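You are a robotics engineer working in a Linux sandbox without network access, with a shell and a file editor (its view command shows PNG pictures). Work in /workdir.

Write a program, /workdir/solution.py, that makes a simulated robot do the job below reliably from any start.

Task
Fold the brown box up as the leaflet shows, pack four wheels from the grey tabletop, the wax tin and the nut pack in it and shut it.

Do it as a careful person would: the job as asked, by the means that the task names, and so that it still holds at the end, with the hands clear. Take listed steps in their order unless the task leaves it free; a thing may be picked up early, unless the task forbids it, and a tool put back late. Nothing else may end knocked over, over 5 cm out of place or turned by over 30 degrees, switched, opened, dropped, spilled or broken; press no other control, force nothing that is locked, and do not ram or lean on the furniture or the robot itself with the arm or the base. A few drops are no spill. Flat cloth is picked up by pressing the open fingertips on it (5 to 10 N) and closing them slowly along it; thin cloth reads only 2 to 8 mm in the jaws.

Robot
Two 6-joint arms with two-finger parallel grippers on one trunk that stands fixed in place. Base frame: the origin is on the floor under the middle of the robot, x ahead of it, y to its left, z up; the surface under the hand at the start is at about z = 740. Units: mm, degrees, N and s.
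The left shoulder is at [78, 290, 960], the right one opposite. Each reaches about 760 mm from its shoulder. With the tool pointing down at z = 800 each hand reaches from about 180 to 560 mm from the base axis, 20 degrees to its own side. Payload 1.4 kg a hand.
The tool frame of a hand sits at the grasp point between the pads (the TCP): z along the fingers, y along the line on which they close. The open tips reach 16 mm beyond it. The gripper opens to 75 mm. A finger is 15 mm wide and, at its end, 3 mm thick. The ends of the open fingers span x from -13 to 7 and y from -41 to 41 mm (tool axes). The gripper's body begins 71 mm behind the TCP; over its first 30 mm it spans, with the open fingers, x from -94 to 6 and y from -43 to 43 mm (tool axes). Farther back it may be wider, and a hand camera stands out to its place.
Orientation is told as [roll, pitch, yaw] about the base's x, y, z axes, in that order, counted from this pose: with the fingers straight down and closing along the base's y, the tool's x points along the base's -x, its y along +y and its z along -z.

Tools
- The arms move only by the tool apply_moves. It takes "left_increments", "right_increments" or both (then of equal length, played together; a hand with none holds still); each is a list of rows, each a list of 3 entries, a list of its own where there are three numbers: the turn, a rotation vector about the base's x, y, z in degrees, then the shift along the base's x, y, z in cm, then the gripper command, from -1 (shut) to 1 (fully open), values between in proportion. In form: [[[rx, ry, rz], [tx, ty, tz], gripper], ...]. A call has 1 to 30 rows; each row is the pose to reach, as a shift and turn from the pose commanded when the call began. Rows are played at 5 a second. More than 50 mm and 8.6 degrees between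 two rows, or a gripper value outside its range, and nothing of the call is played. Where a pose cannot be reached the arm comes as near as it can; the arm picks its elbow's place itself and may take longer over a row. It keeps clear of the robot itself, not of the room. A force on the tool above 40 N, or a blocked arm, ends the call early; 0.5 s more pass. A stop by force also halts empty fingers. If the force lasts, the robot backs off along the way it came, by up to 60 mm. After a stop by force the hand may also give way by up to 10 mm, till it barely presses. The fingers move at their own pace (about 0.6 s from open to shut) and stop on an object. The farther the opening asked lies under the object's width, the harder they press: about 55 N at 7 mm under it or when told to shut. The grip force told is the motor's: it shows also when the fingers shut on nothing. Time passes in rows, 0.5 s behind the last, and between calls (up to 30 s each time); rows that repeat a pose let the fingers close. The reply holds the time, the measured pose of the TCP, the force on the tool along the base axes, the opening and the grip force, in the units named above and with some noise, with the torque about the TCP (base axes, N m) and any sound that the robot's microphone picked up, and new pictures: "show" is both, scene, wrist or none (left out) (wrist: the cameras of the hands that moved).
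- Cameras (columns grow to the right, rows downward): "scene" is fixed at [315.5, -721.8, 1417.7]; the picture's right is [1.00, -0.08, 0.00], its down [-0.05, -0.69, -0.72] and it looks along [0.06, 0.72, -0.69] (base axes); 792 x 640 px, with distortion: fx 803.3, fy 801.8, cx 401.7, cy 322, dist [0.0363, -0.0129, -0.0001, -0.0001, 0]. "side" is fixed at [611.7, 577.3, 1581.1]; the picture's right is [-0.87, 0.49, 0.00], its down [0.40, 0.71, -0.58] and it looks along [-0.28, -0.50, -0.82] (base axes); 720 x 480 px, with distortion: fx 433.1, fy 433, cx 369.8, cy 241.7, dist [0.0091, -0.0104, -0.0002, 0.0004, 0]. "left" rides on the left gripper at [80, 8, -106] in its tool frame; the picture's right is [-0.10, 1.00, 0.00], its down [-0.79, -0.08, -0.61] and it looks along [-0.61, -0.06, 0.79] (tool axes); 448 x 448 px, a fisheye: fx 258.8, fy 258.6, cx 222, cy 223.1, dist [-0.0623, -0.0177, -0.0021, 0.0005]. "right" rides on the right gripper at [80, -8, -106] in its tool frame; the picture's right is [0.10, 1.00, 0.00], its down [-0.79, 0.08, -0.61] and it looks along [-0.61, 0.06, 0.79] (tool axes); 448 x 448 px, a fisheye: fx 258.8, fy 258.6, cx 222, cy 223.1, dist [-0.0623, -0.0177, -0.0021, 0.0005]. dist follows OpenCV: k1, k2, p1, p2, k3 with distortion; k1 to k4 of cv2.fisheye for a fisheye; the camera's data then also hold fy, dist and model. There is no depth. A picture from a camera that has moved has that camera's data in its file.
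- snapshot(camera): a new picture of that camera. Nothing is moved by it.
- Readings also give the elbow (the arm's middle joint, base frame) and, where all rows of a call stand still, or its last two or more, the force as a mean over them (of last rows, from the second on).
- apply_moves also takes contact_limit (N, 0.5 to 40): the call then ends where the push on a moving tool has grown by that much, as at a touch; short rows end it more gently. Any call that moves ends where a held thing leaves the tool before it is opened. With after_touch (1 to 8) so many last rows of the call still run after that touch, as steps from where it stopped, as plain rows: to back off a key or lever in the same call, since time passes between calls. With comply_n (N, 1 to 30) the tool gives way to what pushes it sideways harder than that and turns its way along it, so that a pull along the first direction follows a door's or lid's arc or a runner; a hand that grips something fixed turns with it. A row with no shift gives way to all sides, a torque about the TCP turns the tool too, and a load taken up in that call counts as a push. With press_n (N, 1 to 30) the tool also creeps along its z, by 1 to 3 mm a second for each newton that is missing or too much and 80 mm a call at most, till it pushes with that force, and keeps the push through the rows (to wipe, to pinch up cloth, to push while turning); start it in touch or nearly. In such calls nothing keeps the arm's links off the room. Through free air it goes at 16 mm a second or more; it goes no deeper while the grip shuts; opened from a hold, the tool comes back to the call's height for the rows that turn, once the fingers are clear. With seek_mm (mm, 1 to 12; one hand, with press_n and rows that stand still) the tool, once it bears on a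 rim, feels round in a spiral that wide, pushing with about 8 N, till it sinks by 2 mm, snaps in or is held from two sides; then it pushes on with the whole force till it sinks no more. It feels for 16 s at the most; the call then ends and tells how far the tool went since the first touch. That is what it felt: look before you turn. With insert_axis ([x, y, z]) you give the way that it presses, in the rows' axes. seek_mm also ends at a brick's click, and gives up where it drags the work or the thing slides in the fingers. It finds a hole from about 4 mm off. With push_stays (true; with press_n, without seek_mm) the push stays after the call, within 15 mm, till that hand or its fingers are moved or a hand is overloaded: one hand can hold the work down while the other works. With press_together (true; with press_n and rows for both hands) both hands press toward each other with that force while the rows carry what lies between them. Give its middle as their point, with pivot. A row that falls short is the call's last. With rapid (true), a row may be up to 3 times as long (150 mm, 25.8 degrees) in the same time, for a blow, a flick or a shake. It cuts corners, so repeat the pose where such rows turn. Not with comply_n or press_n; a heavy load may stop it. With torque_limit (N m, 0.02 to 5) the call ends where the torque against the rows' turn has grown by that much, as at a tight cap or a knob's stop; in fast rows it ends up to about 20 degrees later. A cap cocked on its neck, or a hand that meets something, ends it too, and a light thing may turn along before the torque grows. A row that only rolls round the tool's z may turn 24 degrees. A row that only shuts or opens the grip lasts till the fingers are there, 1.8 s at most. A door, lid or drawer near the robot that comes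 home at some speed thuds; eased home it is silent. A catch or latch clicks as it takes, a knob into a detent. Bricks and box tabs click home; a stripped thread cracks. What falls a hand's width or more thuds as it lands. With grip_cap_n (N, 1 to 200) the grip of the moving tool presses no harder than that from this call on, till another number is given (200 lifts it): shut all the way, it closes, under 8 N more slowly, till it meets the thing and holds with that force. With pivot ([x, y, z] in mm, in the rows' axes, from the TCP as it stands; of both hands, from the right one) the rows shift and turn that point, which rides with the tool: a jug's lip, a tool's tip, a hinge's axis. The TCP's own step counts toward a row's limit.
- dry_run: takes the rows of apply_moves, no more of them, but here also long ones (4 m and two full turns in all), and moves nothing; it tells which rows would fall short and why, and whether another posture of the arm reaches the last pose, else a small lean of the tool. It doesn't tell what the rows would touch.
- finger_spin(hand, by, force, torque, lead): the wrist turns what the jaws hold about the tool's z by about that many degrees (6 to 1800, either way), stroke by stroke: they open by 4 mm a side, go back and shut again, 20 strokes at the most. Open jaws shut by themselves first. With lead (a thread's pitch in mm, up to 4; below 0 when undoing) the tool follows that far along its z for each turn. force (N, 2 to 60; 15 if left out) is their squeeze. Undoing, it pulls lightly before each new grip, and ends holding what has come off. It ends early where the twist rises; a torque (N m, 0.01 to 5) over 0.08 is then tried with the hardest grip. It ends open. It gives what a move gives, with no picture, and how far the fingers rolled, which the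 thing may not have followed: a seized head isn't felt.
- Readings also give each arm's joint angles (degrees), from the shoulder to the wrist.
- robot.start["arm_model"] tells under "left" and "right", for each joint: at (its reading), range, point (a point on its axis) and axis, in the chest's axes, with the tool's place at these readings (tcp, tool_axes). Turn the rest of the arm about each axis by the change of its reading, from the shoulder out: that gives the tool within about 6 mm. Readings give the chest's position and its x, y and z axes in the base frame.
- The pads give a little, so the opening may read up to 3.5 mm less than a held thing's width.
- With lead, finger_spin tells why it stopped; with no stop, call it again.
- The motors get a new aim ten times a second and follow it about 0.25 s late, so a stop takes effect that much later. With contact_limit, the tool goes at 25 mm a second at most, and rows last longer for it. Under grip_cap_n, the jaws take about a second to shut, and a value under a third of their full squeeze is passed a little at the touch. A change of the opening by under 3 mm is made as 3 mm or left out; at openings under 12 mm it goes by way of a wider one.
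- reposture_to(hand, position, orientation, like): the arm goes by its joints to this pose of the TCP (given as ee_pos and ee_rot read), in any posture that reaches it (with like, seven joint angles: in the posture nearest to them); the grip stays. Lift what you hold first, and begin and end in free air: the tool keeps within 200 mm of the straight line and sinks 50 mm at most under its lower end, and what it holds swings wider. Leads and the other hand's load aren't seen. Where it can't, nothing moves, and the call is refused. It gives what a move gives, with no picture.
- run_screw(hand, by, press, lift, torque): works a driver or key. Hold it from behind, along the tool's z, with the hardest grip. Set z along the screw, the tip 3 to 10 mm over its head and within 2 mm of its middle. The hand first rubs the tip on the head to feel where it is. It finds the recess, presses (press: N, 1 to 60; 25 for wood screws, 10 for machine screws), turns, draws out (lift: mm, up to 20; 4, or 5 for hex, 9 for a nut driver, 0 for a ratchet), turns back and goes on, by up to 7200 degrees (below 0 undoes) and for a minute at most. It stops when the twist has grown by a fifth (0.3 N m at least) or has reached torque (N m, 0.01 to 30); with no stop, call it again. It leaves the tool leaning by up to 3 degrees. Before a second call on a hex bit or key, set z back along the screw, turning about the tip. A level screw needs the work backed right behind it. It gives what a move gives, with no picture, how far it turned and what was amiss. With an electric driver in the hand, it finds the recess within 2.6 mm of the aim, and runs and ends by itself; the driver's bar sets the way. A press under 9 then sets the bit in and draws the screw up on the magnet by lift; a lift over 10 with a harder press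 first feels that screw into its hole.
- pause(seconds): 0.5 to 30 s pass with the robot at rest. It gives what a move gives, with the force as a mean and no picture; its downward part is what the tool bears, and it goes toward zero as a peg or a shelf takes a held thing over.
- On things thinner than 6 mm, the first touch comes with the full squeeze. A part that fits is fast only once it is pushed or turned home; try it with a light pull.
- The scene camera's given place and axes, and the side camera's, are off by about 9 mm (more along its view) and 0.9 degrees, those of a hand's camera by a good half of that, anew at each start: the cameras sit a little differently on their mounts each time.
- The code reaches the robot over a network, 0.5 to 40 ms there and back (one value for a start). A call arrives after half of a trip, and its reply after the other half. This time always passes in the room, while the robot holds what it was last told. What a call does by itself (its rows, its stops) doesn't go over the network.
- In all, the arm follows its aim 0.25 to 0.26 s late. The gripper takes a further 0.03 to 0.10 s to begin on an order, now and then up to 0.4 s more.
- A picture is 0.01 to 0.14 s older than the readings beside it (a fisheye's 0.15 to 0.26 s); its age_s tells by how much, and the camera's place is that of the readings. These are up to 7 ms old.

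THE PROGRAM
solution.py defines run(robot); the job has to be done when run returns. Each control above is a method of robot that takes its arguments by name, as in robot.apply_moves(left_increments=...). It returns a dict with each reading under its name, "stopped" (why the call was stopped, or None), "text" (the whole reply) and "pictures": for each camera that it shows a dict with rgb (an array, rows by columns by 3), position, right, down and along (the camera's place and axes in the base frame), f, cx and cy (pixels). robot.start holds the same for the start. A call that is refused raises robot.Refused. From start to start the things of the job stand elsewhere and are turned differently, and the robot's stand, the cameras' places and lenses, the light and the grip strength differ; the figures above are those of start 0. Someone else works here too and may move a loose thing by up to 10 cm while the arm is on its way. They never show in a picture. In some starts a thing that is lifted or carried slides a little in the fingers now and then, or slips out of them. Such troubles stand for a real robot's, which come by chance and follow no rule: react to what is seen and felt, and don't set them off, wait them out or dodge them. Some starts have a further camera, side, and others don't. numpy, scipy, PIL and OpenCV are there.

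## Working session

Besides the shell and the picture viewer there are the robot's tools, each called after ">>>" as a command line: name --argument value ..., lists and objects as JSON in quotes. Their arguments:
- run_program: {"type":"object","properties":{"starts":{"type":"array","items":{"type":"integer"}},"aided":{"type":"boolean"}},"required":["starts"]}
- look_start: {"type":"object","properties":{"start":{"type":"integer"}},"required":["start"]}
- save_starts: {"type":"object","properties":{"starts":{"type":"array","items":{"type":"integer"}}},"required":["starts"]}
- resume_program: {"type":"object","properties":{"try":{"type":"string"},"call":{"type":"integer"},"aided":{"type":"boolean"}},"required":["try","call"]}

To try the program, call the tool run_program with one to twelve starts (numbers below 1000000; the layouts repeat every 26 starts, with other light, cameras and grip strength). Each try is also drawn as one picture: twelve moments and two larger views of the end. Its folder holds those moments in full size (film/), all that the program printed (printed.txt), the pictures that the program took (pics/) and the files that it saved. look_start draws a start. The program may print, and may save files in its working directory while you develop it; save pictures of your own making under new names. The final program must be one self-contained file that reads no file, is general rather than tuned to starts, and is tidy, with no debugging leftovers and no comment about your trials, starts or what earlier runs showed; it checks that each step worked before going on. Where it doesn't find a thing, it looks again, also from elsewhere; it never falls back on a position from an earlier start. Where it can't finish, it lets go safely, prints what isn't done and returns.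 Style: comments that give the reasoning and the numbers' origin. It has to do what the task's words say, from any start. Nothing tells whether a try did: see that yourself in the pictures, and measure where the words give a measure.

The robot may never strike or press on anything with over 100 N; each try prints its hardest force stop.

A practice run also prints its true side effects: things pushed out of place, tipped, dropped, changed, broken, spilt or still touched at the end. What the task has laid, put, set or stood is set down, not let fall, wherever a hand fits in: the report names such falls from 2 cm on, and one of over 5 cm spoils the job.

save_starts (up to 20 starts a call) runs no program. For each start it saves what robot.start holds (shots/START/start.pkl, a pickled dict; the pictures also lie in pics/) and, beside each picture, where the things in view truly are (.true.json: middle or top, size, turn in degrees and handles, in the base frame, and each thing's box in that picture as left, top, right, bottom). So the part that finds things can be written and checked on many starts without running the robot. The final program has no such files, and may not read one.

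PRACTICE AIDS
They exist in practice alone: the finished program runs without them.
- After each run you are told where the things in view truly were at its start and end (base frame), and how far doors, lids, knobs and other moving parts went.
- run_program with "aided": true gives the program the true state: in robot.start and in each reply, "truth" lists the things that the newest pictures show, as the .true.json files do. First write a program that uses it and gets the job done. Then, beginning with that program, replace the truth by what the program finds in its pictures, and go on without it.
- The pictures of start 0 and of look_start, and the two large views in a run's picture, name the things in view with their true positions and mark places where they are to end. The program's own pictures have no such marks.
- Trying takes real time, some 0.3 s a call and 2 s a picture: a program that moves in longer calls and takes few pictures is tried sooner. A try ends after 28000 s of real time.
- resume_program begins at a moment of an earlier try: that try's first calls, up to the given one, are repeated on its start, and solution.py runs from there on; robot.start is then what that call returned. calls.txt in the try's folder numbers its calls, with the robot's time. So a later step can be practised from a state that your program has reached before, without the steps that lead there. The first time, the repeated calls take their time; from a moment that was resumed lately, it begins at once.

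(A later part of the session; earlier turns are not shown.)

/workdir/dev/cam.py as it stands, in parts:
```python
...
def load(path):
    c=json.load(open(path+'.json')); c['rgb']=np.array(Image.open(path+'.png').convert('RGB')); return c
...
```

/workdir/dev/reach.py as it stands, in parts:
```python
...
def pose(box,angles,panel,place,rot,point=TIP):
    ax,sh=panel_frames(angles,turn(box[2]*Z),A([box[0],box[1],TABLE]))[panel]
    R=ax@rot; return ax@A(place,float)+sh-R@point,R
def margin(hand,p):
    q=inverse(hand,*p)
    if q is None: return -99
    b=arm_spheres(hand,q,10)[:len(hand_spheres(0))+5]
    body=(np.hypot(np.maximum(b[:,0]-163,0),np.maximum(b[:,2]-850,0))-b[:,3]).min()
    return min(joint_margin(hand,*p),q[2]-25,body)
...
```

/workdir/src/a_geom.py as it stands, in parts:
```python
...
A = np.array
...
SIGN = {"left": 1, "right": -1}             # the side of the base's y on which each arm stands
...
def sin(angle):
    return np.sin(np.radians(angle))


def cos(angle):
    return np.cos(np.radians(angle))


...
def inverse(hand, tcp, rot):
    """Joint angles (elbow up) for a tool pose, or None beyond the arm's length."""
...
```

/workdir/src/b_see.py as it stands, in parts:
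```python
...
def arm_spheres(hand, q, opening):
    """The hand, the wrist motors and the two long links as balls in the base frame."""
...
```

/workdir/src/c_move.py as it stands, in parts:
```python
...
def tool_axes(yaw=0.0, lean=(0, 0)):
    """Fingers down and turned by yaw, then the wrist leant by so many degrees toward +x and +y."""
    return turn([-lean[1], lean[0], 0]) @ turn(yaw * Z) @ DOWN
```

View /workdir/start0/pics/000_scene.png

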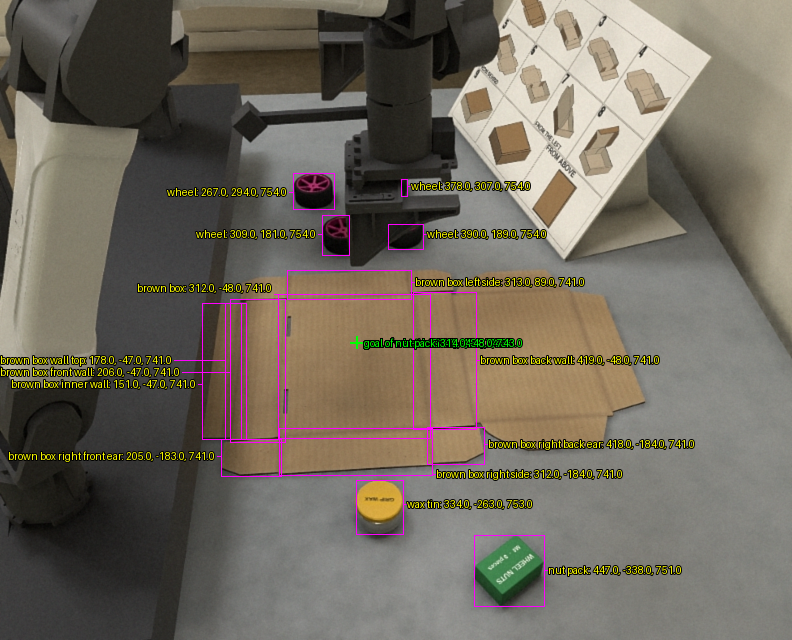

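```bash
cd /workdir && grep -n -o " B=[-0-9]*" runs/*/printed.txt | grep -v "B=0" | grep -v "B=-0" | head -40; ls runs/047_start24; tail -30 runs/047_start24/printed.txt | cut -c1-260
```

```text
runs/025_start24/printed.txt:9: B=1
runs/025_start24/printed.txt:10: B=1
runs/025_start24/printed.txt:11: B=1
runs/026_start24/printed.txt:1: B=2
runs/026_start24/printed.txt:3: B=2
runs/026_start24/printed.txt:8: B=2
runs/026_start24/printed.txt:10: B=2
runs/032_start24/printed.txt:1: B=2
runs/032_start24/printed.txt:2: B=2
runs/034_start24/printed.txt:8: B=2
runs/034_start24/printed.txt:9: B=2
runs/035_start24/printed.txt:8: B=2
runs/036_start24/printed.txt:5: B=2
runs/037_start24/printed.txt:8: B=2
runs/037_start24/printed.txt:9: B=2
runs/037_start24/printed.txt:10: B=2
runs/038_start24/printed.txt:8: B=2
runs/038_start24/printed.txt:9: B=2
runs/038_start24/printed.txt:10: B=2
runs/039_start24/printed.txt:8: B=2
runs/039_start24/printed.txt:9: B=2
runs/039_start24/printed.txt:10: B=2
backears.pkl
calls.txt
film
film.png
lid.pkl
log01.pkl
log02.pkl
log03.pkl
log04.pkl
log05.pkl
log06.pkl
log07.pkl
log08.pkl
log09.pkl
log10.pkl
log11.pkl
log12.pkl
log13.pkl
log14.pkl
log15.pkl
pics
printed.txt
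see_lid.pkl
solution.py
0 press_:1011 l -79,-0,65 d 2,-1,-2 F 4,1,0 w0 
0 press_:1012 l -78,0,50 d 1,-1,5 F 1,1,5 w0 
0 press_:1013 l -79,-0,53 d 1,-2,-2 F 1,-0,25 w0 
0 withdr:792 l -79,-0,103 d 1,-1,-2 F -0,-1,-1 w0 
0 withdr:793 l -314,69,221 d 2,1,-1 F 3,3,2 w75 
1 OBS [432.6 -68.5 -51.3] -> [432.5 -68.5 -51.3] true (433.0, -68.0, 741.0, -51.0, 0) [97.] T=80/86 feL=90/90 F=90/89 sR=88/89 I=99/93 feR=90/90
2 OBS [345. -85.   0.] -> [347.  -84.5   0.4] true (349.0, -85.0, 742.0, 1.0, 0) [99.] sR=88/89 sL=87/89 feR=90/90 feL=90/90 T=80/84 I=99/95
3 OBS [347.  -84.5   0.4] -> [347.  -84.7   0.4] true (348.0, -85.0, 741.0, 1.0, 0) [99.] sR=88/89 sL=87/89 feR=90/90 feL=90/90 beR=86/98 T=80/84 I=99/95
4 OBS [347.  -84.7   0.4] -> [346.9 -84.6   0.5] true (348.0, -85.0, 741.0, 1.0, 0) [99.] sR=88/89 sL=87/89 feR=90/90 feL=90/90 beR=86/98 beL=86/92 T=80/84 I=99/95
SAVED backears t 404.5
5 OBS [350.  10. -50.] -> [345.1  12.1 -49.4] true (346.0, 12.0, 741.0, -49.0, 0) [93.] T=80/83 I=99/96 F=90/89 feL=90/90 feR=90/90 sL=87/89 sR=88/89 beL=87/92
6 OBS [350.  20. -68.] -> [349.2  19.  -67.6] true (350.0, 18.0, 741.0, -67.0, 0) [97.] I=99/98 F=90/90 T=80/83 feR=90/90 feL=90/90 sR=87/89 sL=86/89 beR=86/98
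7 tip_bo:922 l -83,1,13 d 2,-0,1 F 1,2,-1 w8 box=347,22,760,-67,13 I=98 F=90 T=83 feR=90 feL=90 sR=89 sL=89 beR=98
8 raise_:1041 r 350,-55,12 d 2,1,1 F 1,-1,4 w0 box=347,22,760,-67,13 I=98 F=90 T=83 feR=90 feL=90 sR=89 sL=89
9 raise_:1042 r 310,-55,12 d 3,3,0 F 3,3,-2 w0 box=347,22,760,-67,13 I=98 F=90 T=83 feR=90 feL=90 sR=89 sL=89
10 raise_:1043 l -79,1,13 d -2,-1,-0 F -7,-2,4 w8 box=348,24,742,-67,0 I=98 F=90 T=83 feR=90 feL=90 sR=89 L=3
11 bear_d:1029 l -34,1,13 d -4,0,-3 F -0,1,16 w8 box=348,24,741,-67,0 I=97 F=90 T=84 feR=90 feL=90 sR=89 sL=89
12 raise_:1046 r 17,-55,211 d -1,-6,-8 F 1,-1,0 w0 box=348,24,741,-67,0 I=97 F=90 T=84 feR=90 feL=90 sR=89 sL=89 beR=98
13 raise_:1047 r 269,-55,122 d 3,-1,-5 F -3,-3,-1 w0 box=348,24,741,-67,0 I=97 F=90 T=84 feR=90 feL=90 L=29
14 withdr:792 r 297,-79,156 d 4,-1,-5 F 1,2,-2 w0 box=348,24,741,-67,0 I=97 F=90 T=84 feR=90 feL=90 sR=89 sL=89
15 withdr:793 r 346,-207,221 d 3,-0,-3 F 2,2,-0 w75 box=348,24,741,-67,0 I=97 F=90 T=84 feR=90 feL=90 sR=89 sL=89 beR=98
== lid box=[348.  24. 741. -67.   0.] I=97.0 F=90.0 T=84.0 feR=90.0 feL=90.0 sR=89.0 sL=89.0 beR=98.0
   fit [0.6 0.3 1. ] [347.5  25.1  -1.  -67.2]
SAVED lid t 462.1
```

```bash
cd /workdir && python3 - <<'P'
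import pickle,glob
for f in sorted(glob.glob('runs/047_start24/log*.pkl')):
    b,r=pickle.load(open(f,'rb'))
    print(f[-6:-4],r['time'],[(t['name'][10:],t.get('now')) for t in r.get('truth',[]) if t['name'].startswith('brown box ')])
b,r=pickle.load(open('runs/047_start24/log13.pkl','rb'))
for t in r['truth']: print(t)
P
ls runs/047_start24/film runs/047_start24/pics | head -80; sed -n 225,262p runs/047_start24/calls.txt | cut -c1-150
```

```text
01 326.1 [('inside', None), ('right back ear', 1.5), ('right lid wing', 1.1), ('wall top', 85.9), ('left front ear', 89.6), ('front wall', 89.4), ('right side', 89.0), ('inner wall', 93.2), ('right front ear', 89.6)]
02 345.8 [('inside', None), ('right side', 89.0), ('left side', 89.0), ('right front ear', 89.6), ('left front ear', 89.6), ('right back ear', 1.5), ('left back ear', -0.9), ('wall top', 84.2), ('inner wall', 94.9)]
03 374.0 [('inside', None), ('right side', 88.9), ('left side', 89.0), ('right front ear', 89.6), ('left front ear', 89.6), ('right back ear', 97.9), ('left back ear', -0.9), ('wall top', 84.2), ('inner wall', 94.9)]
04 403.4 [('inside', None), ('right side', 88.9), ('left side', 88.9), ('right front ear', 89.6), ('left front ear', 89.6), ('right back ear', 97.9), ('left back ear', 92.3), ('wall top', 84.2), ('inner wall', 94.9)]
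05 419.1 [('inside', None), ('wall top', 83.3), ('inner wall', 95.8), ('front wall', 89.4), ('left front ear', 89.6), ('right front ear', 89.6), ('left side', 88.9), ('right side', 88.9), ('left back ear', 92.2)]
06 432.8 [('inside', None), ('inner wall', 97.6), ('front wall', 90.0), ('wall top', 83.0), ('right front ear', 89.6), ('left front ear', 89.6), ('right side', 88.9), ('left side', 88.9), ('right back ear', 97.6)]
07 434.4 [('inside', None), ('inner wall', 97.9), ('front wall', 89.6), ('wall top', 82.6), ('right front ear', 89.6), ('left front ear', 89.6), ('right side', 88.9), ('left side', 88.9), ('right back ear', 97.6)]
08 437.6 [('inside', None), ('inner wall', 97.9), ('front wall', 89.6), ('wall top', 82.6), ('right front ear', 89.6), ('left front ear', 89.6), ('lid flap', 0.4), ('right side', 88.9), ('left side', 88.9)]
09 439.0 [('inside', None), ('inner wall', 98.0), ('front wall', 89.6), ('wall top', 82.6), ('right front ear', 89.6), ('left front ear', 89.6), ('lid flap', 0.4), ('right side', 88.9), ('left side', 88.9)]
10 440.3 [('inside', None), ('inner wall', 97.6), ('front wall', 90.4), ('wall top', 83.0), ('lid flap', 0.4), ('right front ear', 89.9), ('left front ear', 89.9), ('right side', 88.9), ('lid', 2.6)]
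11 441.7 [('inside', None), ('inner wall', 97.1), ('front wall', 90.4), ('wall top', 83.6), ('lid flap', 0.4), ('right front ear', 89.9), ('left front ear', 89.9), ('right side', 89.0), ('left side', 89.0)]
12 452.0 [('inside', None), ('inner wall', 96.6), ('front wall', 90.5), ('wall top', 84.0), ('right front ear', 89.9), ('left front ear', 89.9), ('right side', 89.0), ('left side', 89.0), ('right back ear', 97.6)]
13 455.4 [('inside', None), ('inner wall', 96.6), ('front wall', 90.5), ('wall top', 84.0), ('lid flap', 1.1), ('right front ear', 89.9), ('left front ear', 89.9), ('right lid wing', 1.0), ('lid', 28.7)]
14 456.9 [('inside', None), ('inner wall', 96.6), ('front wall', 90.5), ('wall top', 84.0), ('right front ear', 89.9), ('left front ear', 89.9), ('lid flap', 1.1), ('right side', 89.0), ('left side', 89.0)]
15 459.7 [('inside', None), ('inner wall', 96.6), ('front wall', 90.5), ('wall top', 84.0), ('right front ear', 89.9), ('left front ear', 89.9), ('right side', 89.0), ('left side', 89.0), ('right back ear', 97.6)]
{'name': 'brown box', 'centre': [348.0, 24.0, 741.0], 'size': [223.0, 163.0, 3.0], 'yaw': -157.0, 'tilt': 0, 'foot_top_z': [740.0, 743.0]}
{'name': 'wheel', 'centre': [318.0, 182.0, 754.0], 'size': [57.0, 57.0, 27.0], 'yaw': -80.0, 'tilt': 0, 'foot_top_z': [740.0, 767.0]}
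{'name': 'brown box inside', 'top': [349.0, 22.0, 743.0], 'size': [196.0, 126.0], 'yaw': -157.0}
{'name': 'wheel', 'centre': [361.0, 320.0, 754.0], 'size': [57.0, 57.0, 27.0], 'yaw': -74.0, 'tilt': 0, 'foot_top_z': [740.0, 767.0]}
{'name': 'wheel', 'centre': [463.0, 341.0, 754.0], 'size': [57.0, 57.0, 27.0], 'yaw': -44.0, 'tilt': 0, 'foot_top_z': [740.0, 767.0]}
{'name': 'wheel', 'centre': [414.0, 187.0, 754.0], 'size': [57.0, 57.0, 27.0], 'yaw': -52.0, 'tilt': 0, 'foot_top_z': [740.0, 767.0]}
{'name': 'wax tin', 'centre': [472.0, -369.0, 753.0], 'size': [45.0, 45.0, 26.0], 'yaw': 86.0, 'tilt': 0, 'foot_top_z': [740.0, 766.0]}
{'name': 'nut pack', 'centre': [392.0, -333.0, 751.0], 'size': [52.0, 36.0, 22.0], 'yaw': -170.0, 'tilt': 0, 'foot_top_z': [740.0, 762.0]}
{'name': 'brown box inner wall', 'centre': [319.0, 93.0, 767.0], 'handles': [[319.0, 93.0, 751.0]], 'moves': 'turns', 'axis': [0.92, 0.39, 0.0], 'pivot': [320.0, 92.0, 791.0], 'now': 96.6, 'shut_open': [90.0, 0.0]}
{'name': 'brown box front wall', 'centre': [317.0, 99.0, 766.0], 'moves': 'turns', 'axis': [0.92, 0.39, 0.0], 'pivot': [317.0, 99.0, 741.0], 'now': 90.5, 'shut_open': [90.0, 0.0]}
{'name': 'brown box wall top', 'centre': [318.0, 95.0, 791.0], 'moves': 'turns', 'axis': [0.92, 0.39, 0.0], 'pivot': [317.0, 99.0, 790.0], 'now': 84.0, 'shut_open': [90.0, 0.0]}
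{'name': 'brown box lid flap', 'centre': [455.0, -229.0, 842.0], 'handles': [[459.0, -239.0, 850.0]], 'moves': 'turns', 'axis': [-0.92, -0.39, 0.0], 'pivot': [448.0, -214.0, 831.0], 'now': 1.1, 'shut_open': [90.0, 0.0]}
{'name': 'brown box right front ear', 'centre': [242.0, 64.0, 767.0], 'handles': [[263.0, 73.0, 763.0]], 'moves': 'turns', 'axis': [0.02, 0.01, -1.0], 'pivot': [215.0, 53.0, 767.0], 'now': 89.9, 'shut_open': [90.0, 0.0]}
{'name': 'brown box left front ear', 'centre': [394.0, 128.0, 767.0], 'handles': [[373.0, 119.0, 757.0]], 'moves': 'turns', 'axis': [0.02, 0.01, 1.0], 'pivot': [421.0, 139.0, 767.0], 'now': 89.9, 'shut_open': [90.0, 0.0]}
{'name': 'brown box right lid wing', 'centre': [309.0, -206.0, 790.0], 'handles': [[299.0, -220.0, 797.0]], 'moves': 'turns', 'axis': [-0.32, 0.77, -0.56], 'pivot': [325.0, -197.0, 788.0], 'now': 1.0, 'shut_open': [90.0, 0.0]}
{'name': 'brown box lid', 'centre': [424.0, -155.0, 788.0], 'moves': 'turns', 'axis': [-0.92, -0.39, 0.0], 'pivot': [399.0, -96.0, 746.0], 'now': 28.7, 'shut_open': [90.0, 0.0]}
runs/047_start24/film:
00_246s.png
01_274s.png
02_323s.png
03_346s.png
04_366s.png
05_403s.png
06_433s.png
07_439s.png
08_442s.png
09_455s.png
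10_461s.png
11_462s.png

runs/047_start24/pics:
241_scene.json
241_scene.png
249_scene.json
249_scene.png
263_scene.json
263_scene.png
277_scene.json
277_scene.png
284_scene.json
284_scene.png
290_scene.json
290_scene.png
291_scene.json
291_scene.png
292_scene.json
292_scene.png
293_scene.json
293_scene.png
294_scene.json
294_scene.png
295_scene.json
295_scene.png
297_scene.json
297_scene.png
298_scene.json
298_scene.png
299_scene.json
299_scene.png
300_scene.json
300_scene.png
302_scene.json
302_scene.png
303_left.json
303_left.png
304_right.json
304_right.png
305_scene.json
305_scene.png
225 397.1 s apply_moves
226 399.9 s apply_moves
227 400.8 s apply_moves
228 403.4 s apply_moves
229 403.4 s snapshot
230 404.5 s pause
231 410.4 s apply_moves
232 412.3 s apply_moves
233 413.1 s apply_moves
234 417.0 s apply_moves
235 419.1 s apply_moves
236 419.2 s snapshot
237 425.8 s apply_moves
238 428.0 s apply_moves
239 429.7 s apply_moves
240 430.4 s apply_moves
241 432.8 s apply_moves
242 432.8 s snapshot
243 434.4 s apply_moves
244 437.6 s apply_moves
245 439.0 s apply_moves
246 440.3 s apply_moves
247 441.7 s apply_moves
248 448.3 s apply_moves
249 452.0 s apply_moves
250 455.4 s apply_moves
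251 456.9 s apply_moves
252 459.7 s apply_moves
253 460.7 s pause
254 460.8 s snapshot
255 460.8 s snapshot
256 460.9 s snapshot
257 460.9 s snapshot
258 462.1 s pause
```

View /workdir/runs/047_start24/film.png

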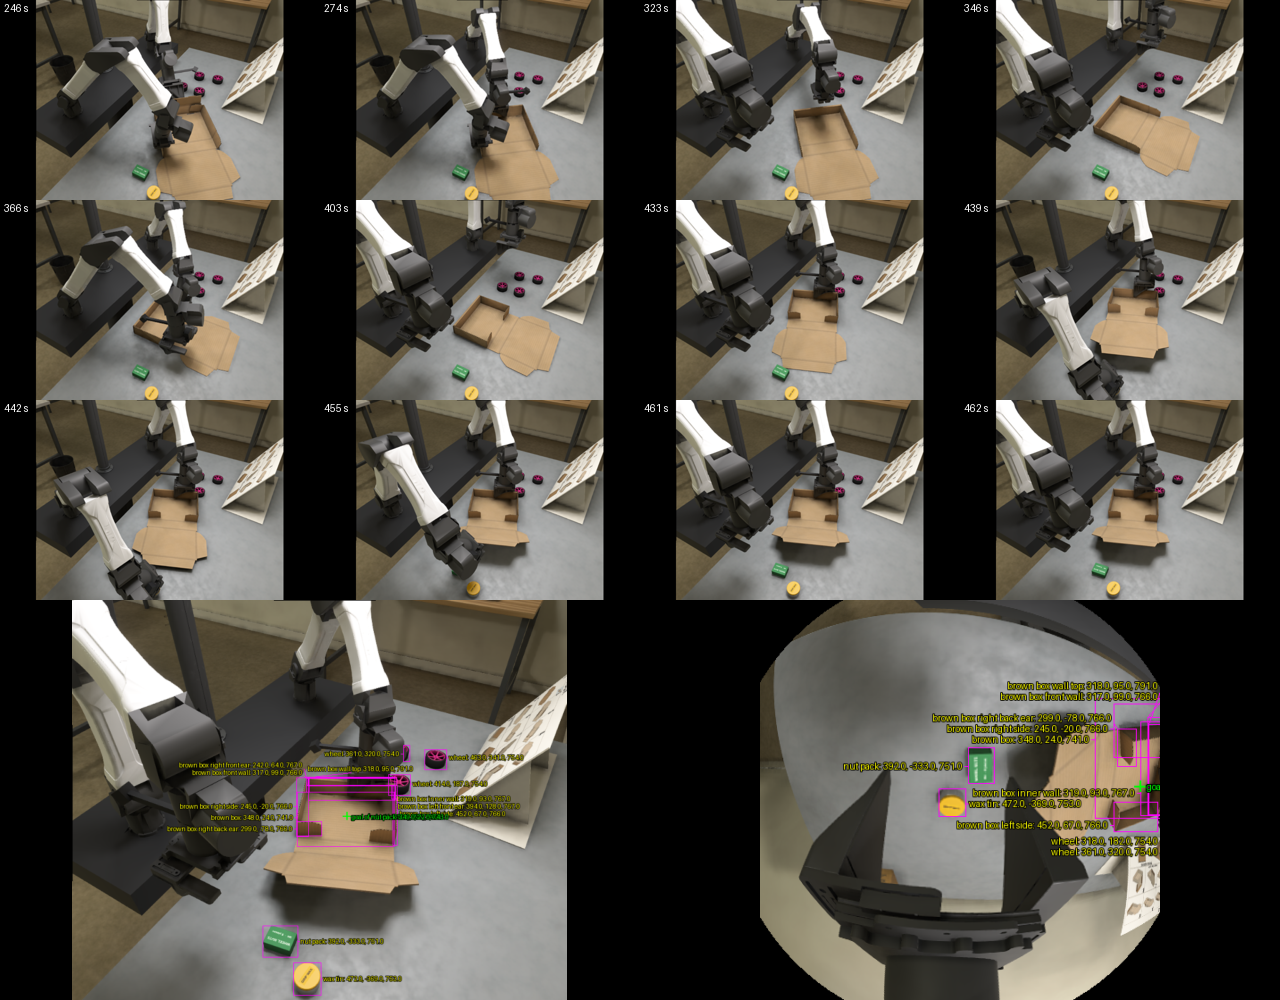

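```bash
cd /workdir && python3 - <<'P'
import pickle,glob
for f in ['runs/047_start24/log%02d.pkl'%i for i in range(7,16)]:
    b,r=pickle.load(open(f,'rb'))
    print(f[-6:-4],r['time'],[(t['name'][10:],t.get('now'),t['pivot'],t['centre'][2]) for t in r.get('truth',[]) if 'lid' in t['name'] or 'back wall' in t['name']])
P
sed -n 5,12p runs/025_start24/printed.txt | cut -c1-200;  sed -n 1,10p runs/026_start24/printed.txt | cut -c1-200; sed -n 7,10p runs/039_start24/printed.txt | cut -c1-200
```

```text
07 434.4 []
08 437.6 [('lid flap', 0.4, [454.0, -234.0, 816.0], 820.0)]
09 439.0 [('lid flap', 0.4, [454.0, -234.0, 816.0], 820.0)]
10 440.3 [('lid flap', 0.4, [458.0, -237.0, 758.0], 760.0), ('lid', 2.6, [399.0, -96.0, 744.0], 751.0)]
11 441.7 [('lid flap', 0.4, [458.0, -237.0, 757.0], 759.0)]
12 452.0 []
13 455.4 [('lid flap', 1.1, [448.0, -214.0, 831.0], 842.0), ('right lid wing', 1.0, [325.0, -197.0, 788.0], 790.0), ('lid', 28.7, [399.0, -96.0, 746.0], 788.0)]
14 456.9 [('lid flap', 1.1, [448.0, -214.0, 831.0], 842.0)]
15 459.7 []
w16 r aim [ 100.  -124.2   14.2] is [ 104.4 -136.8   10. ] F [-1.7 -1.2  0.8] w 15 box=364,-62,741,8,0 beR=8 sR=12 
w0 r aim [ 100.  -124.2   14.2] is [ 105.8 -130.8   23.7] F [ 3.6 -5.6  4.6] w 2 box=364,-62,741,8,0 beR=-2 sR=43 
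60 r aim [ 100.  -120.5   17.1] is [ 106.8 -124.2   29.1] F [ 1.3 -3.9  5.6] w 2 box=364,-62,741,8,0 beR=-2 sR=58 
SAVED s3 t 85.1
th90 r aim [ 100.  -111.5   19.5] is [ 106.8 -107.4   33.4] F [-2.4 -0.4  8. ] w 2 box=364,-61,743,8,1 beR=-1 sR=88 B=1 
th115 r aim [ 100.  -103.9   17.8] is [105.9 -95.   31.5] F [-4.1 -0.9  7.3] w 2 box=364,-61,743,8,1 beR=-1 B=1 sR=114 beL=1 
back r aim [ 100.  -108.4   19.2] is [ 107.  -103.5   34.5] F [7.8 3.4 4.1] w 2 box=364,-61,743,8,1 beR=-1 sR=99 B=1 
   rel r aim [ 100.  -111.5   19.5] is [  96.5 -111.6   14.5] F [ 5.5  0.9 -1.8] w 50 box=364,-61,742,8,0 beR=12 sR=58 
th90 r aim [ 106.  -111.5   32.5] is [ 108.  -107.7   34. ] F [-4.  -0.6  3.8] w 2 box=365,-62,744,8,2 beR=-1 sR=88 B=2 
     T [0.17, 0.05, 0.05]
th115 r aim [106.  -98.4  29.6] is [107.7 -94.2  32.4] F [-4.4 -1.3  4. ] w 2 box=365,-62,745,8,3 beR=-3 B=2 sR=114 beL=2 
     T [0.13, -0.1, 0.06]
     T [0.16, -0.07, 0.03]
     T [0.15, -0.1, 0.03]
     T [0.14, -0.12, 0.04]
held r aim [106.  -98.4  29.6] is [107.7 -94.2  32.3] F [-4.2 -1.9  4.4] w 2 box=365,-62,745,8,3 beR=-3 B=2 sR=114 beL=2 
     T [0.17, -0.08, 0.03]
back r aim [ 106.  -111.5   32.5] is [ 108.8 -109.    35.4] F [5.7 1.6 1.3] w 2 box=365,-62,744,8,2 beR=-2 sR=90 B=2 
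   obs belief [430. -70. -50.] true (428.0, -63.0, 742.0, -48.0, 0)
7 tip_bo:881 r 21,-111,45 d 2,2,-2 F -2,-2,2 w2 box=435,-68,759,-49,7 sR=92 feR=80 B=2 
8 fold_f:935 l -200,25,17 d -0,-1,1 F -1,1,4 w0 box=435,-69,759,-49,7 sR=92 feR=80 B=2 feL=76 
9 fold_f:936 l -160,25,14 d 0,0,-1 F -2,0,2 w0 box=435,-69,759,-49,7 sR=92 feR=80 feL=76 B=2 
```

```bash
cd /workdir && cat dev/reach.py dev/r2.py dev/e5.py dev/e7.py dev/e6.py dev/ov.py
```

```text
import glob,itertools
exec(''.join(open(f).read() for f in sorted(glob.glob('/workdir/src/[a-c]_*.py'))))
np.set_printoptions(precision=0,suppress=True,linewidth=200)
TIP=A([0,0,15.7])
def pose(box,angles,panel,place,rot,point=TIP):
    ax,sh=panel_frames(angles,turn(box[2]*Z),A([box[0],box[1],TABLE]))[panel]
    R=ax@rot; return ax@A(place,float)+sh-R@point,R
def margin(hand,p):
    q=inverse(hand,*p)
    if q is None: return -99
    b=arm_spheres(hand,q,10)[:len(hand_spheres(0))+5]
    body=(np.hypot(np.maximum(b[:,0]-163,0),np.maximum(b[:,2]-850,0))-b[:,3]).min()
    return min(joint_margin(hand,*p),q[2]-25,body)
def wing(side,tilt,flip=False):
    s=SIGN[side]; z=A([-cos(tilt),-s*sin(tilt),0]); x=A([sin(tilt),-s*cos(tilt),0])*(-1 if flip else 1)
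    return np.c_[x,np.cross(z,x),z]
if __name__=='__main__':
  for side in SIGN:
    res=[]
    for bx,by,yaw,tilt,B,flip in itertools.product((330,380,430),(-40,20,80),range(-120,1,15),(30,45,60,75),(50,),(0,1)):
        m=min(margin('right',pose((bx,by,yaw),{'back wall':B,side+' lid wing':t},side+' lid wing',(243,SIGN[side]*134,1.5),wing(side,tilt,flip))) for t in (45,80,115,152))
        res.append((round(m),bx,by,yaw,tilt,flip))
    res.sort(reverse=True); print(side,res[:14])
    for yaw in range(-120,1,15): print('  ',yaw,[r for r in res if r[3]==yaw][:3])
  res=[]
  for bx,by,yaw,t,fl in itertools.product((330,380,430),(-40,20,80),range(-120,1,15),(-30,0,30),(1,-1)):
        z=A([-cos(t),sin(t),0]); x=fl*np.cross(Z,z); R=np.c_[x,np.cross(z,x),z]
        m=min(margin('right',pose((bx,by,yaw),{'back wall':50,'lid flap':a},'lid flap',(305,0,1.5),R)) for a in (30,60,90,125))
        res.append((round(m),bx,by,yaw,t,fl))
  res.sort(reverse=True)
  for yaw in range(-120,1,15): print('flap',yaw,[r for r in res if r[3]==yaw][:3])
from reach import *
def rod(box,wall,head,y,back=0,up=0,fl=90):
    pitch=max(wall+min(.7*wall,20),53); ax,sh=panel_frames({'back wall':wall,'lid':min(.7*wall,20)})['lid flap']
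    p=ax@A([325,y,0])+sh-25*A([cos(pitch),0,sin(pitch)])+[back,0,up]
    return pose(box,{},'floor',p,turn(head*Z)@tool_axes(fl,(48,0)))
for box in itertools.product((320,350,380),(-30,10),(-75,-65,-55)):
    print(box,sorted([(round(min(margin('right',rod(box,w,h,-60,b,u,fl)) for w,b,u in((5,60,60),(5,30,0),(5,0,0),(30,0,0),(60,0,0),(92,0,0)))),h,fl) for h in(0,-15,-30,-45,-60) for fl in(90,-90)])[::-1][:3])
def run(robot):
    d=Dev(robot,STATE); d.trace=1
    d.withdraw('left'); d.withdraw('right'); d.cheat('a')
    d.lift_back_ear(); d.cheat('ear'); d.save('ear')
    d.trace=2
    d.raise_right_side(); d.cheat('right'); d.save('right')
    d.take_side('right'); a=d.b.angles()['right side']
    d.roll('right','right side',a,85)
    d.carry_box('right',WORK_PLACE); d.cheat('carried')
    d.set_side('right',85); d.save('set')
    d.raise_left_side(); d.save('left')
    d.set_side('left',45); d.withdraw('left',opening=30); d.cheat('sides'); d.save('sides')
def run(robot):
    d=Dev(robot,STATE); d.trace=2
    for side in ('right','left'):
        d.crush(side,side+' side',0,tilt=10); d.withdraw(side,0); d.observe('scene')
    d.save('sides'); d.trace=1
    for side in ('right','left'):
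        d.press(OTHER[side],10,-SIGN[side]*50,10)
        d.fold_ear(side,'front'); d.withdraw(OTHER[side]); d.withdraw(side,0); d.observe('scene')
    d.save('ears')
def run(robot):
    d=Dev(robot,STATE); d.trace=0
    d.roll_front_wall(); d.save('squeezed'); d.trace=3; d.latch(); d.cheat('front'); d.save('front')
# ov.py RUN hand size  n[:cam] ...   overlay believed fingers (green) and true box (cyan) on logged pictures -> dev/v.png
import sys,glob,pickle,types
src=''.join(open(f).read() for f in sorted(glob.glob('src/[a-y]_*.py')))+open('dev/dbg.py').read()
exec(src)
run=sorted(glob.glob('runs/%s*'%sys.argv[1]))[-1]; hand=sys.argv[2]; half=int(sys.argv[3]); tiles=[]; W=400
for it in sys.argv[4:]:
    n,cam=(it+':scene').split(':')[:2]
    bd,r=pickle.load(open('%s/log%02d.pkl'%(run,int(n)),'rb')); b=Belief(); b.__dict__.update(bd)
    v=b.view(cam,r); t=truth(r); img=r['pictures'][cam]['rgb']
    tcp,rot=forward(hand,v.joints[hand]+b.joint_error(hand))[:2]
    c=v.pixels(tcp-20*rot[:,2]) if cam not in SIGN else A([224,224]); h=half if cam not in SIGN else 200; k=W/(2*h)
    M=A([[k,0,k*(h-c[0])],[0,k,k*(h-c[1])]]); out=cv2.warpAffine(img,M,(W,W),flags=cv2.INTER_CUBIC)
    out=(255*(out/255.)**.7).astype(np.uint8)
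    px=lambda p:(v.pixels(p)@M[:,:2].T+M[:,2])
    for hh in SIGN:
        tcp,rot=forward(hh,v.joints[hh]+b.joint_error(hh))[:2]
        for p in px(finger_edges(v.opening[hh])[::2]@rot.T+tcp): cv2.circle(out,tuple(int(a) for a in p),0,(0,255,0))
    if 'box' in t: b.x[[0,1,5]]=t['box'][0]-1,t['box'][1],t['box'][3]
    fr=panel_frames({**b.angles(),**t},*b.box())
    for name,pn in PANELS.items():
        cs=pn.corners; pts=np.vstack([np.linspace(a,bb,8) for a,bb in zip(cs,np.roll(cs,-1,0))]); P3=np.c_[pts,np.full(len(pts),1.5)]@fr[name][0].T+fr[name][1]
        cv2.polylines(out,[np.round(px(P3)*8).astype(np.int32)],True,(0,200,255),1,cv2.LINE_AA,3)
    cv2.putText(out,it,(3,14),0,.5,(255,255,0)); tiles.append(out)
while len(tiles)%min(4,len(tiles)): tiles.append(0*tiles[0])
cols=min(4,len(tiles)); cv2.imwrite('dev/v.png',np.vstack([np.hstack(tiles[i:i+cols]) for i in range(0,len(tiles),cols)])[...,::-1])
```

```bash
cd /workdir
cat > dev/r3.py <<'E'
from reach import *
def flap(box,B,phi,tilt,fl,y=-10,tip=0):
    z=A([-cos(tilt),sin(tilt),0]); x=fl*np.cross(Z,z); R=np.c_[x,np.cross(z,x),z]
    return pose(box,{'back wall':B,'lid flap':phi},'lid flap',(303,y,1.5),R)
def wingp(box,side,B,w,tilt=10):
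    s=SIGN[side]; z=A([-cos(tilt),-s*sin(tilt),0]); x=A([sin(tilt),-s*cos(tilt),0])
    return pose(box,{'back wall':B,side+' lid wing':w},side+' lid wing',(247,s*132,1.5),np.c_[x,np.cross(z,x),z],A([6.7,0,15.7]))
def back(p,d): return p[0]-d*p[1][:,2],p[1]
if __name__=='__main__':
  for box in itertools.product((350,380,410),(-10,30),(-105,-90,-75,-60)):
    ra=max((round(min([margin('right',flap(box,B,ph,t,fl)) for B,ph in((12,30),(30,20),(60,5),(92,-10))]+[margin('right',back(flap(box,12,30,t,fl),50))])),t,fl) for t in(0,20,40) for fl in(1,-1))
    ws=[max((round(min([margin('right',wingp(box,side,B,w,t)) for w in(30,60,90,120,155)]+[margin('right',back(wingp(box,side,B,w,t),70)) for w in (30,90)])),B,t) for B in(40,50,60,70) for t in (10,25)) for side in SIGN]
    ff=max((round(min(margin('right',flap(box,B,ph,t,fl)) for ph in(10,45,80,125))),B,t,fl) for t in(20,40,55) for fl in(1,-1) for B in (30,50))
    print(box,'raise',ra,'wings L,R',ws,'flap',ff)
E
cd dev && time python3 r3.py
```

```text
(350, -10, -105) raise (13, 0, 1) wings L,R [(2, 60, 10), (25, 60, 10)] flap (1, 30, 20, 1)
(350, -10, -90) raise (30, 20, 1) wings L,R [(-99, 70, 25), (16, 70, 10)] flap (18, 30, 20, 1)
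(350, -10, -75) raise (29, 40, 1) wings L,R [(-99, 70, 25), (3, 70, 25)] flap (25, 30, 40, 1)
(350, -10, -60) raise (29, 40, 1) wings L,R [(-99, 70, 25), (-35, 70, 25)] flap (28, 30, 40, 1)
(350, 30, -105) raise (13, 0, 1) wings L,R [(6, 60, 10), (29, 60, 10)] flap (-6, 30, 20, 1)
(350, 30, -90) raise (30, 20, 1) wings L,R [(-99, 70, 25), (23, 60, 10)] flap (12, 30, 40, 1)
(350, 30, -75) raise (33, 20, 1) wings L,R [(-99, 70, 25), (2, 70, 25)] flap (22, 30, 20, 1)
(350, 30, -60) raise (29, 40, 1) wings L,R [(-99, 70, 25), (-22, 70, 25)] flap (29, 30, 40, 1)
(380, -10, -105) raise (15, 0, 1) wings L,R [(-5, 60, 10), (27, 60, 10)] flap (1, 30, 40, 1)
(380, -10, -90) raise (34, 20, 1) wings L,R [(-99, 70, 25), (16, 70, 10)] flap (19, 30, 20, 1)
(380, -10, -75) raise (29, 40, 1) wings L,R [(-99, 70, 25), (-1, 70, 25)] flap (27, 30, 40, 1)
(380, -10, -60) raise (29, 40, 1) wings L,R [(-99, 70, 25), (-38, 70, 25)] flap (28, 30, 40, 1)
(380, 30, -105) raise (13, 0, 1) wings L,R [(3, 50, 10), (29, 60, 10)] flap (-3, 30, 40, 1)
(380, 30, -90) raise (32, 20, 1) wings L,R [(-99, 70, 25), (16, 70, 10)] flap (17, 30, 40, 1)
(380, 30, -75) raise (31, 20, 1) wings L,R [(-99, 70, 25), (-4, 70, 25)] flap (24, 30, 55, 1)
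(380, 30, -60) raise (29, 40, 1) wings L,R [(-99, 70, 25), (-27, 70, 25)] flap (29, 30, 40, 1)
(410, -10, -105) raise (12, 0, 1) wings L,R [(-6, 50, 10), (27, 60, 10)] flap (6, 30, 40, 1)
(410, -10, -90) raise (33, 20, 1) wings L,R [(-99, 70, 25), (12, 70, 10)] flap (21, 30, 20, 1)
(410, -10, -75) raise (29, 40, 1) wings L,R [(-99, 70, 25), (-7, 70, 25)] flap (29, 30, 40, 1)
(410, -10, -60) raise (29, 40, 1) wings L,R [(-99, 70, 25), (-41, 70, 25)] flap (28, 30, 40, 1)
(410, 30, -105) raise (10, 0, 1) wings L,R [(1, 50, 10), (29, 60, 10)] flap (2, 30, 40, 1)
(410, 30, -90) raise (31, 20, 1) wings L,R [(-99, 70, 25), (15, 70, 10)] flap (17, 30, 40, 1)
(410, 30, -75) raise (31, 40, 1) wings L,R [(-99, 70, 25), (-11, 70, 25)] flap (25, 30, 55, 1)
(410, 30, -60) raise (29, 40, 1) wings L,R [(-99, 70, 25), (-41, 70, 10)] flap (29, 30, 40, 1)
real	0m3.990s
user	0m3.758s
sys	0m0.149s
```

```bash
cd /workdir && cat > dev/r4.py <<'E'
from r3 import *
from scipy.spatial.distance import cdist
def hold(box,y=0): return pose(box,{},'floor',(-78.5,y,16),tool_axes(90))
def gap(l,r):
    ql,qr=inverse('left',*l),inverse('right',*r)
    if ql is None or qr is None: return -99
    a,b=arm_spheres('left',ql,10),arm_spheres('right',qr,30); return (cdist(a[:,:3],b[:,:3])-a[:,3:]-b[:,3]).min()
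for box in itertools.product((370,400,430),(-40,0,30),(-105,-115,-125,-135)):
    ws=[max((round(min([margin('right',wingp(box,side,B,w,t)) for w in(20,60,90,120,160)]+[margin('right',back(wingp(box,side,B,w,t),70)) for w in (20,90)])),B,t) for B in(50,60) for t in (10,)) for side in SIGN]
    l=hold(box); print(box,'wings L,R',ws,'left',round(margin('left',l)),l[0],'gap',round(min(gap(l,wingp(box,s,55,w)) for s in SIGN for w in (20,90,160))))
E
cd dev && time python3 r4.py
```

```text
(370, -40, -105) wings L,R [(-11, 60, 10), (19, 60, 10)] left 36 [390.  36. 772.] gap 125
(370, -40, -115) wings L,R [(3, 60, 10), (24, 60, 10)] left 32 [403.  31. 772.] gap 132
(370, -40, -125) wings L,R [(19, 60, 10), (29, 60, 10)] left 29 [415.  24. 772.] gap 132
(370, -40, -135) wings L,R [(26, 60, 10), (29, 60, 10)] left 25 [426.  16. 772.] gap 110
(370, 0, -105) wings L,R [(-3, 60, 10), (23, 60, 10)] left 40 [390.  76. 772.] gap 130
(370, 0, -115) wings L,R [(12, 60, 10), (30, 60, 10)] left 37 [403.  71. 772.] gap 132
(370, 0, -125) wings L,R [(23, 60, 10), (31, 60, 10)] left 35 [415.  64. 772.] gap 121
(370, 0, -135) wings L,R [(30, 60, 10), (31, 60, 10)] left 31 [426.  56. 772.] gap 93
(370, 30, -105) wings L,R [(1, 60, 10), (27, 60, 10)] left 43 [390. 106. 772.] gap 132
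(370, 30, -115) wings L,R [(16, 60, 10), (31, 60, 10)] left 40 [403. 101. 772.] gap 132
(370, 30, -125) wings L,R [(26, 60, 10), (32, 60, 10)] left 38 [415.  94. 772.] gap 111
(370, 30, -135) wings L,R [(31, 60, 10), (31, 60, 10)] left 35 [426.  86. 772.] gap 83
(400, -40, -105) wings L,R [(-18, 50, 10), (21, 60, 10)] left 30 [420.  36. 772.] gap 127
(400, -40, -115) wings L,R [(2, 60, 10), (25, 60, 10)] left 26 [433.  31. 772.] gap 132
(400, -40, -125) wings L,R [(17, 60, 10), (30, 60, 10)] left 17 [445.  24. 772.] gap 132
(400, -40, -135) wings L,R [(26, 60, 10), (31, 60, 10)] left 1 [456.  16. 772.] gap 101
(400, 0, -105) wings L,R [(-9, 50, 10), (25, 60, 10)] left 35 [420.  76. 772.] gap 132
(400, 0, -115) wings L,R [(9, 60, 10), (30, 60, 10)] left 32 [433.  71. 772.] gap 132
(400, 0, -125) wings L,R [(21, 60, 10), (32, 60, 10)] left 28 [445.  64. 772.] gap 118
(400, 0, -135) wings L,R [(30, 60, 10), (32, 60, 10)] left 24 [456.  56. 772.] gap 91
(400, 30, -105) wings L,R [(-3, 50, 10), (29, 60, 10)] left 38 [420. 106. 772.] gap 132
(400, 30, -115) wings L,R [(12, 60, 10), (32, 60, 10)] left 35 [433. 101. 772.] gap 132
(400, 30, -125) wings L,R [(26, 50, 10), (32, 60, 10)] left 32 [445.  94. 772.] gap 107
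(400, 30, -135) wings L,R [(31, 60, 10), (31, 60, 10)] left 29 [456.  86. 772.] gap 76
(430, -40, -105) wings L,R [(-99, 60, 10), (16, 60, 10)] left 21 [450.  36. 772.] gap 129
(430, -40, -115) wings L,R [(-3, 60, 10), (26, 60, 10)] left 5 [463.  31. 772.] gap 132
(430, -40, -125) wings L,R [(14, 60, 10), (31, 60, 10)] left -99 [475.  24. 772.] gap -99
(430, -40, -135) wings L,R [(25, 60, 10), (32, 60, 10)] left -99 [486.  16. 772.] gap -99
(430, 0, -105) wings L,R [(-99, 60, 10), (27, 60, 10)] left 29 [450.  76. 772.] gap 132
(430, 0, -115) wings L,R [(4, 50, 10), (31, 60, 10)] left 24 [463.  71. 772.] gap 132
(430, 0, -125) wings L,R [(19, 50, 10), (32, 60, 10)] left 14 [475.  64. 772.] gap 116
(430, 0, -135) wings L,R [(29, 60, 10), (32, 60, 10)] left -8 [486.  56. 772.] gap 80
(430, 30, -105) wings L,R [(-99, 60, 10), (29, 60, 10)] left 32 [450. 106. 772.] gap 132
(430, 30, -115) wings L,R [(10, 50, 10), (31, 60, 10)] left 29 [463. 101. 772.] gap 132
(430, 30, -125) wings L,R [(25, 50, 10), (32, 60, 10)] left 25 [475.  94. 772.] gap 107
(430, 30, -135) wings L,R [(30, 60, 10), (32, 60, 10)] left 17 [486.  86. 772.] gap 73
real	0m1.414s
user	0m1.484s
sys	0m0.052s
```

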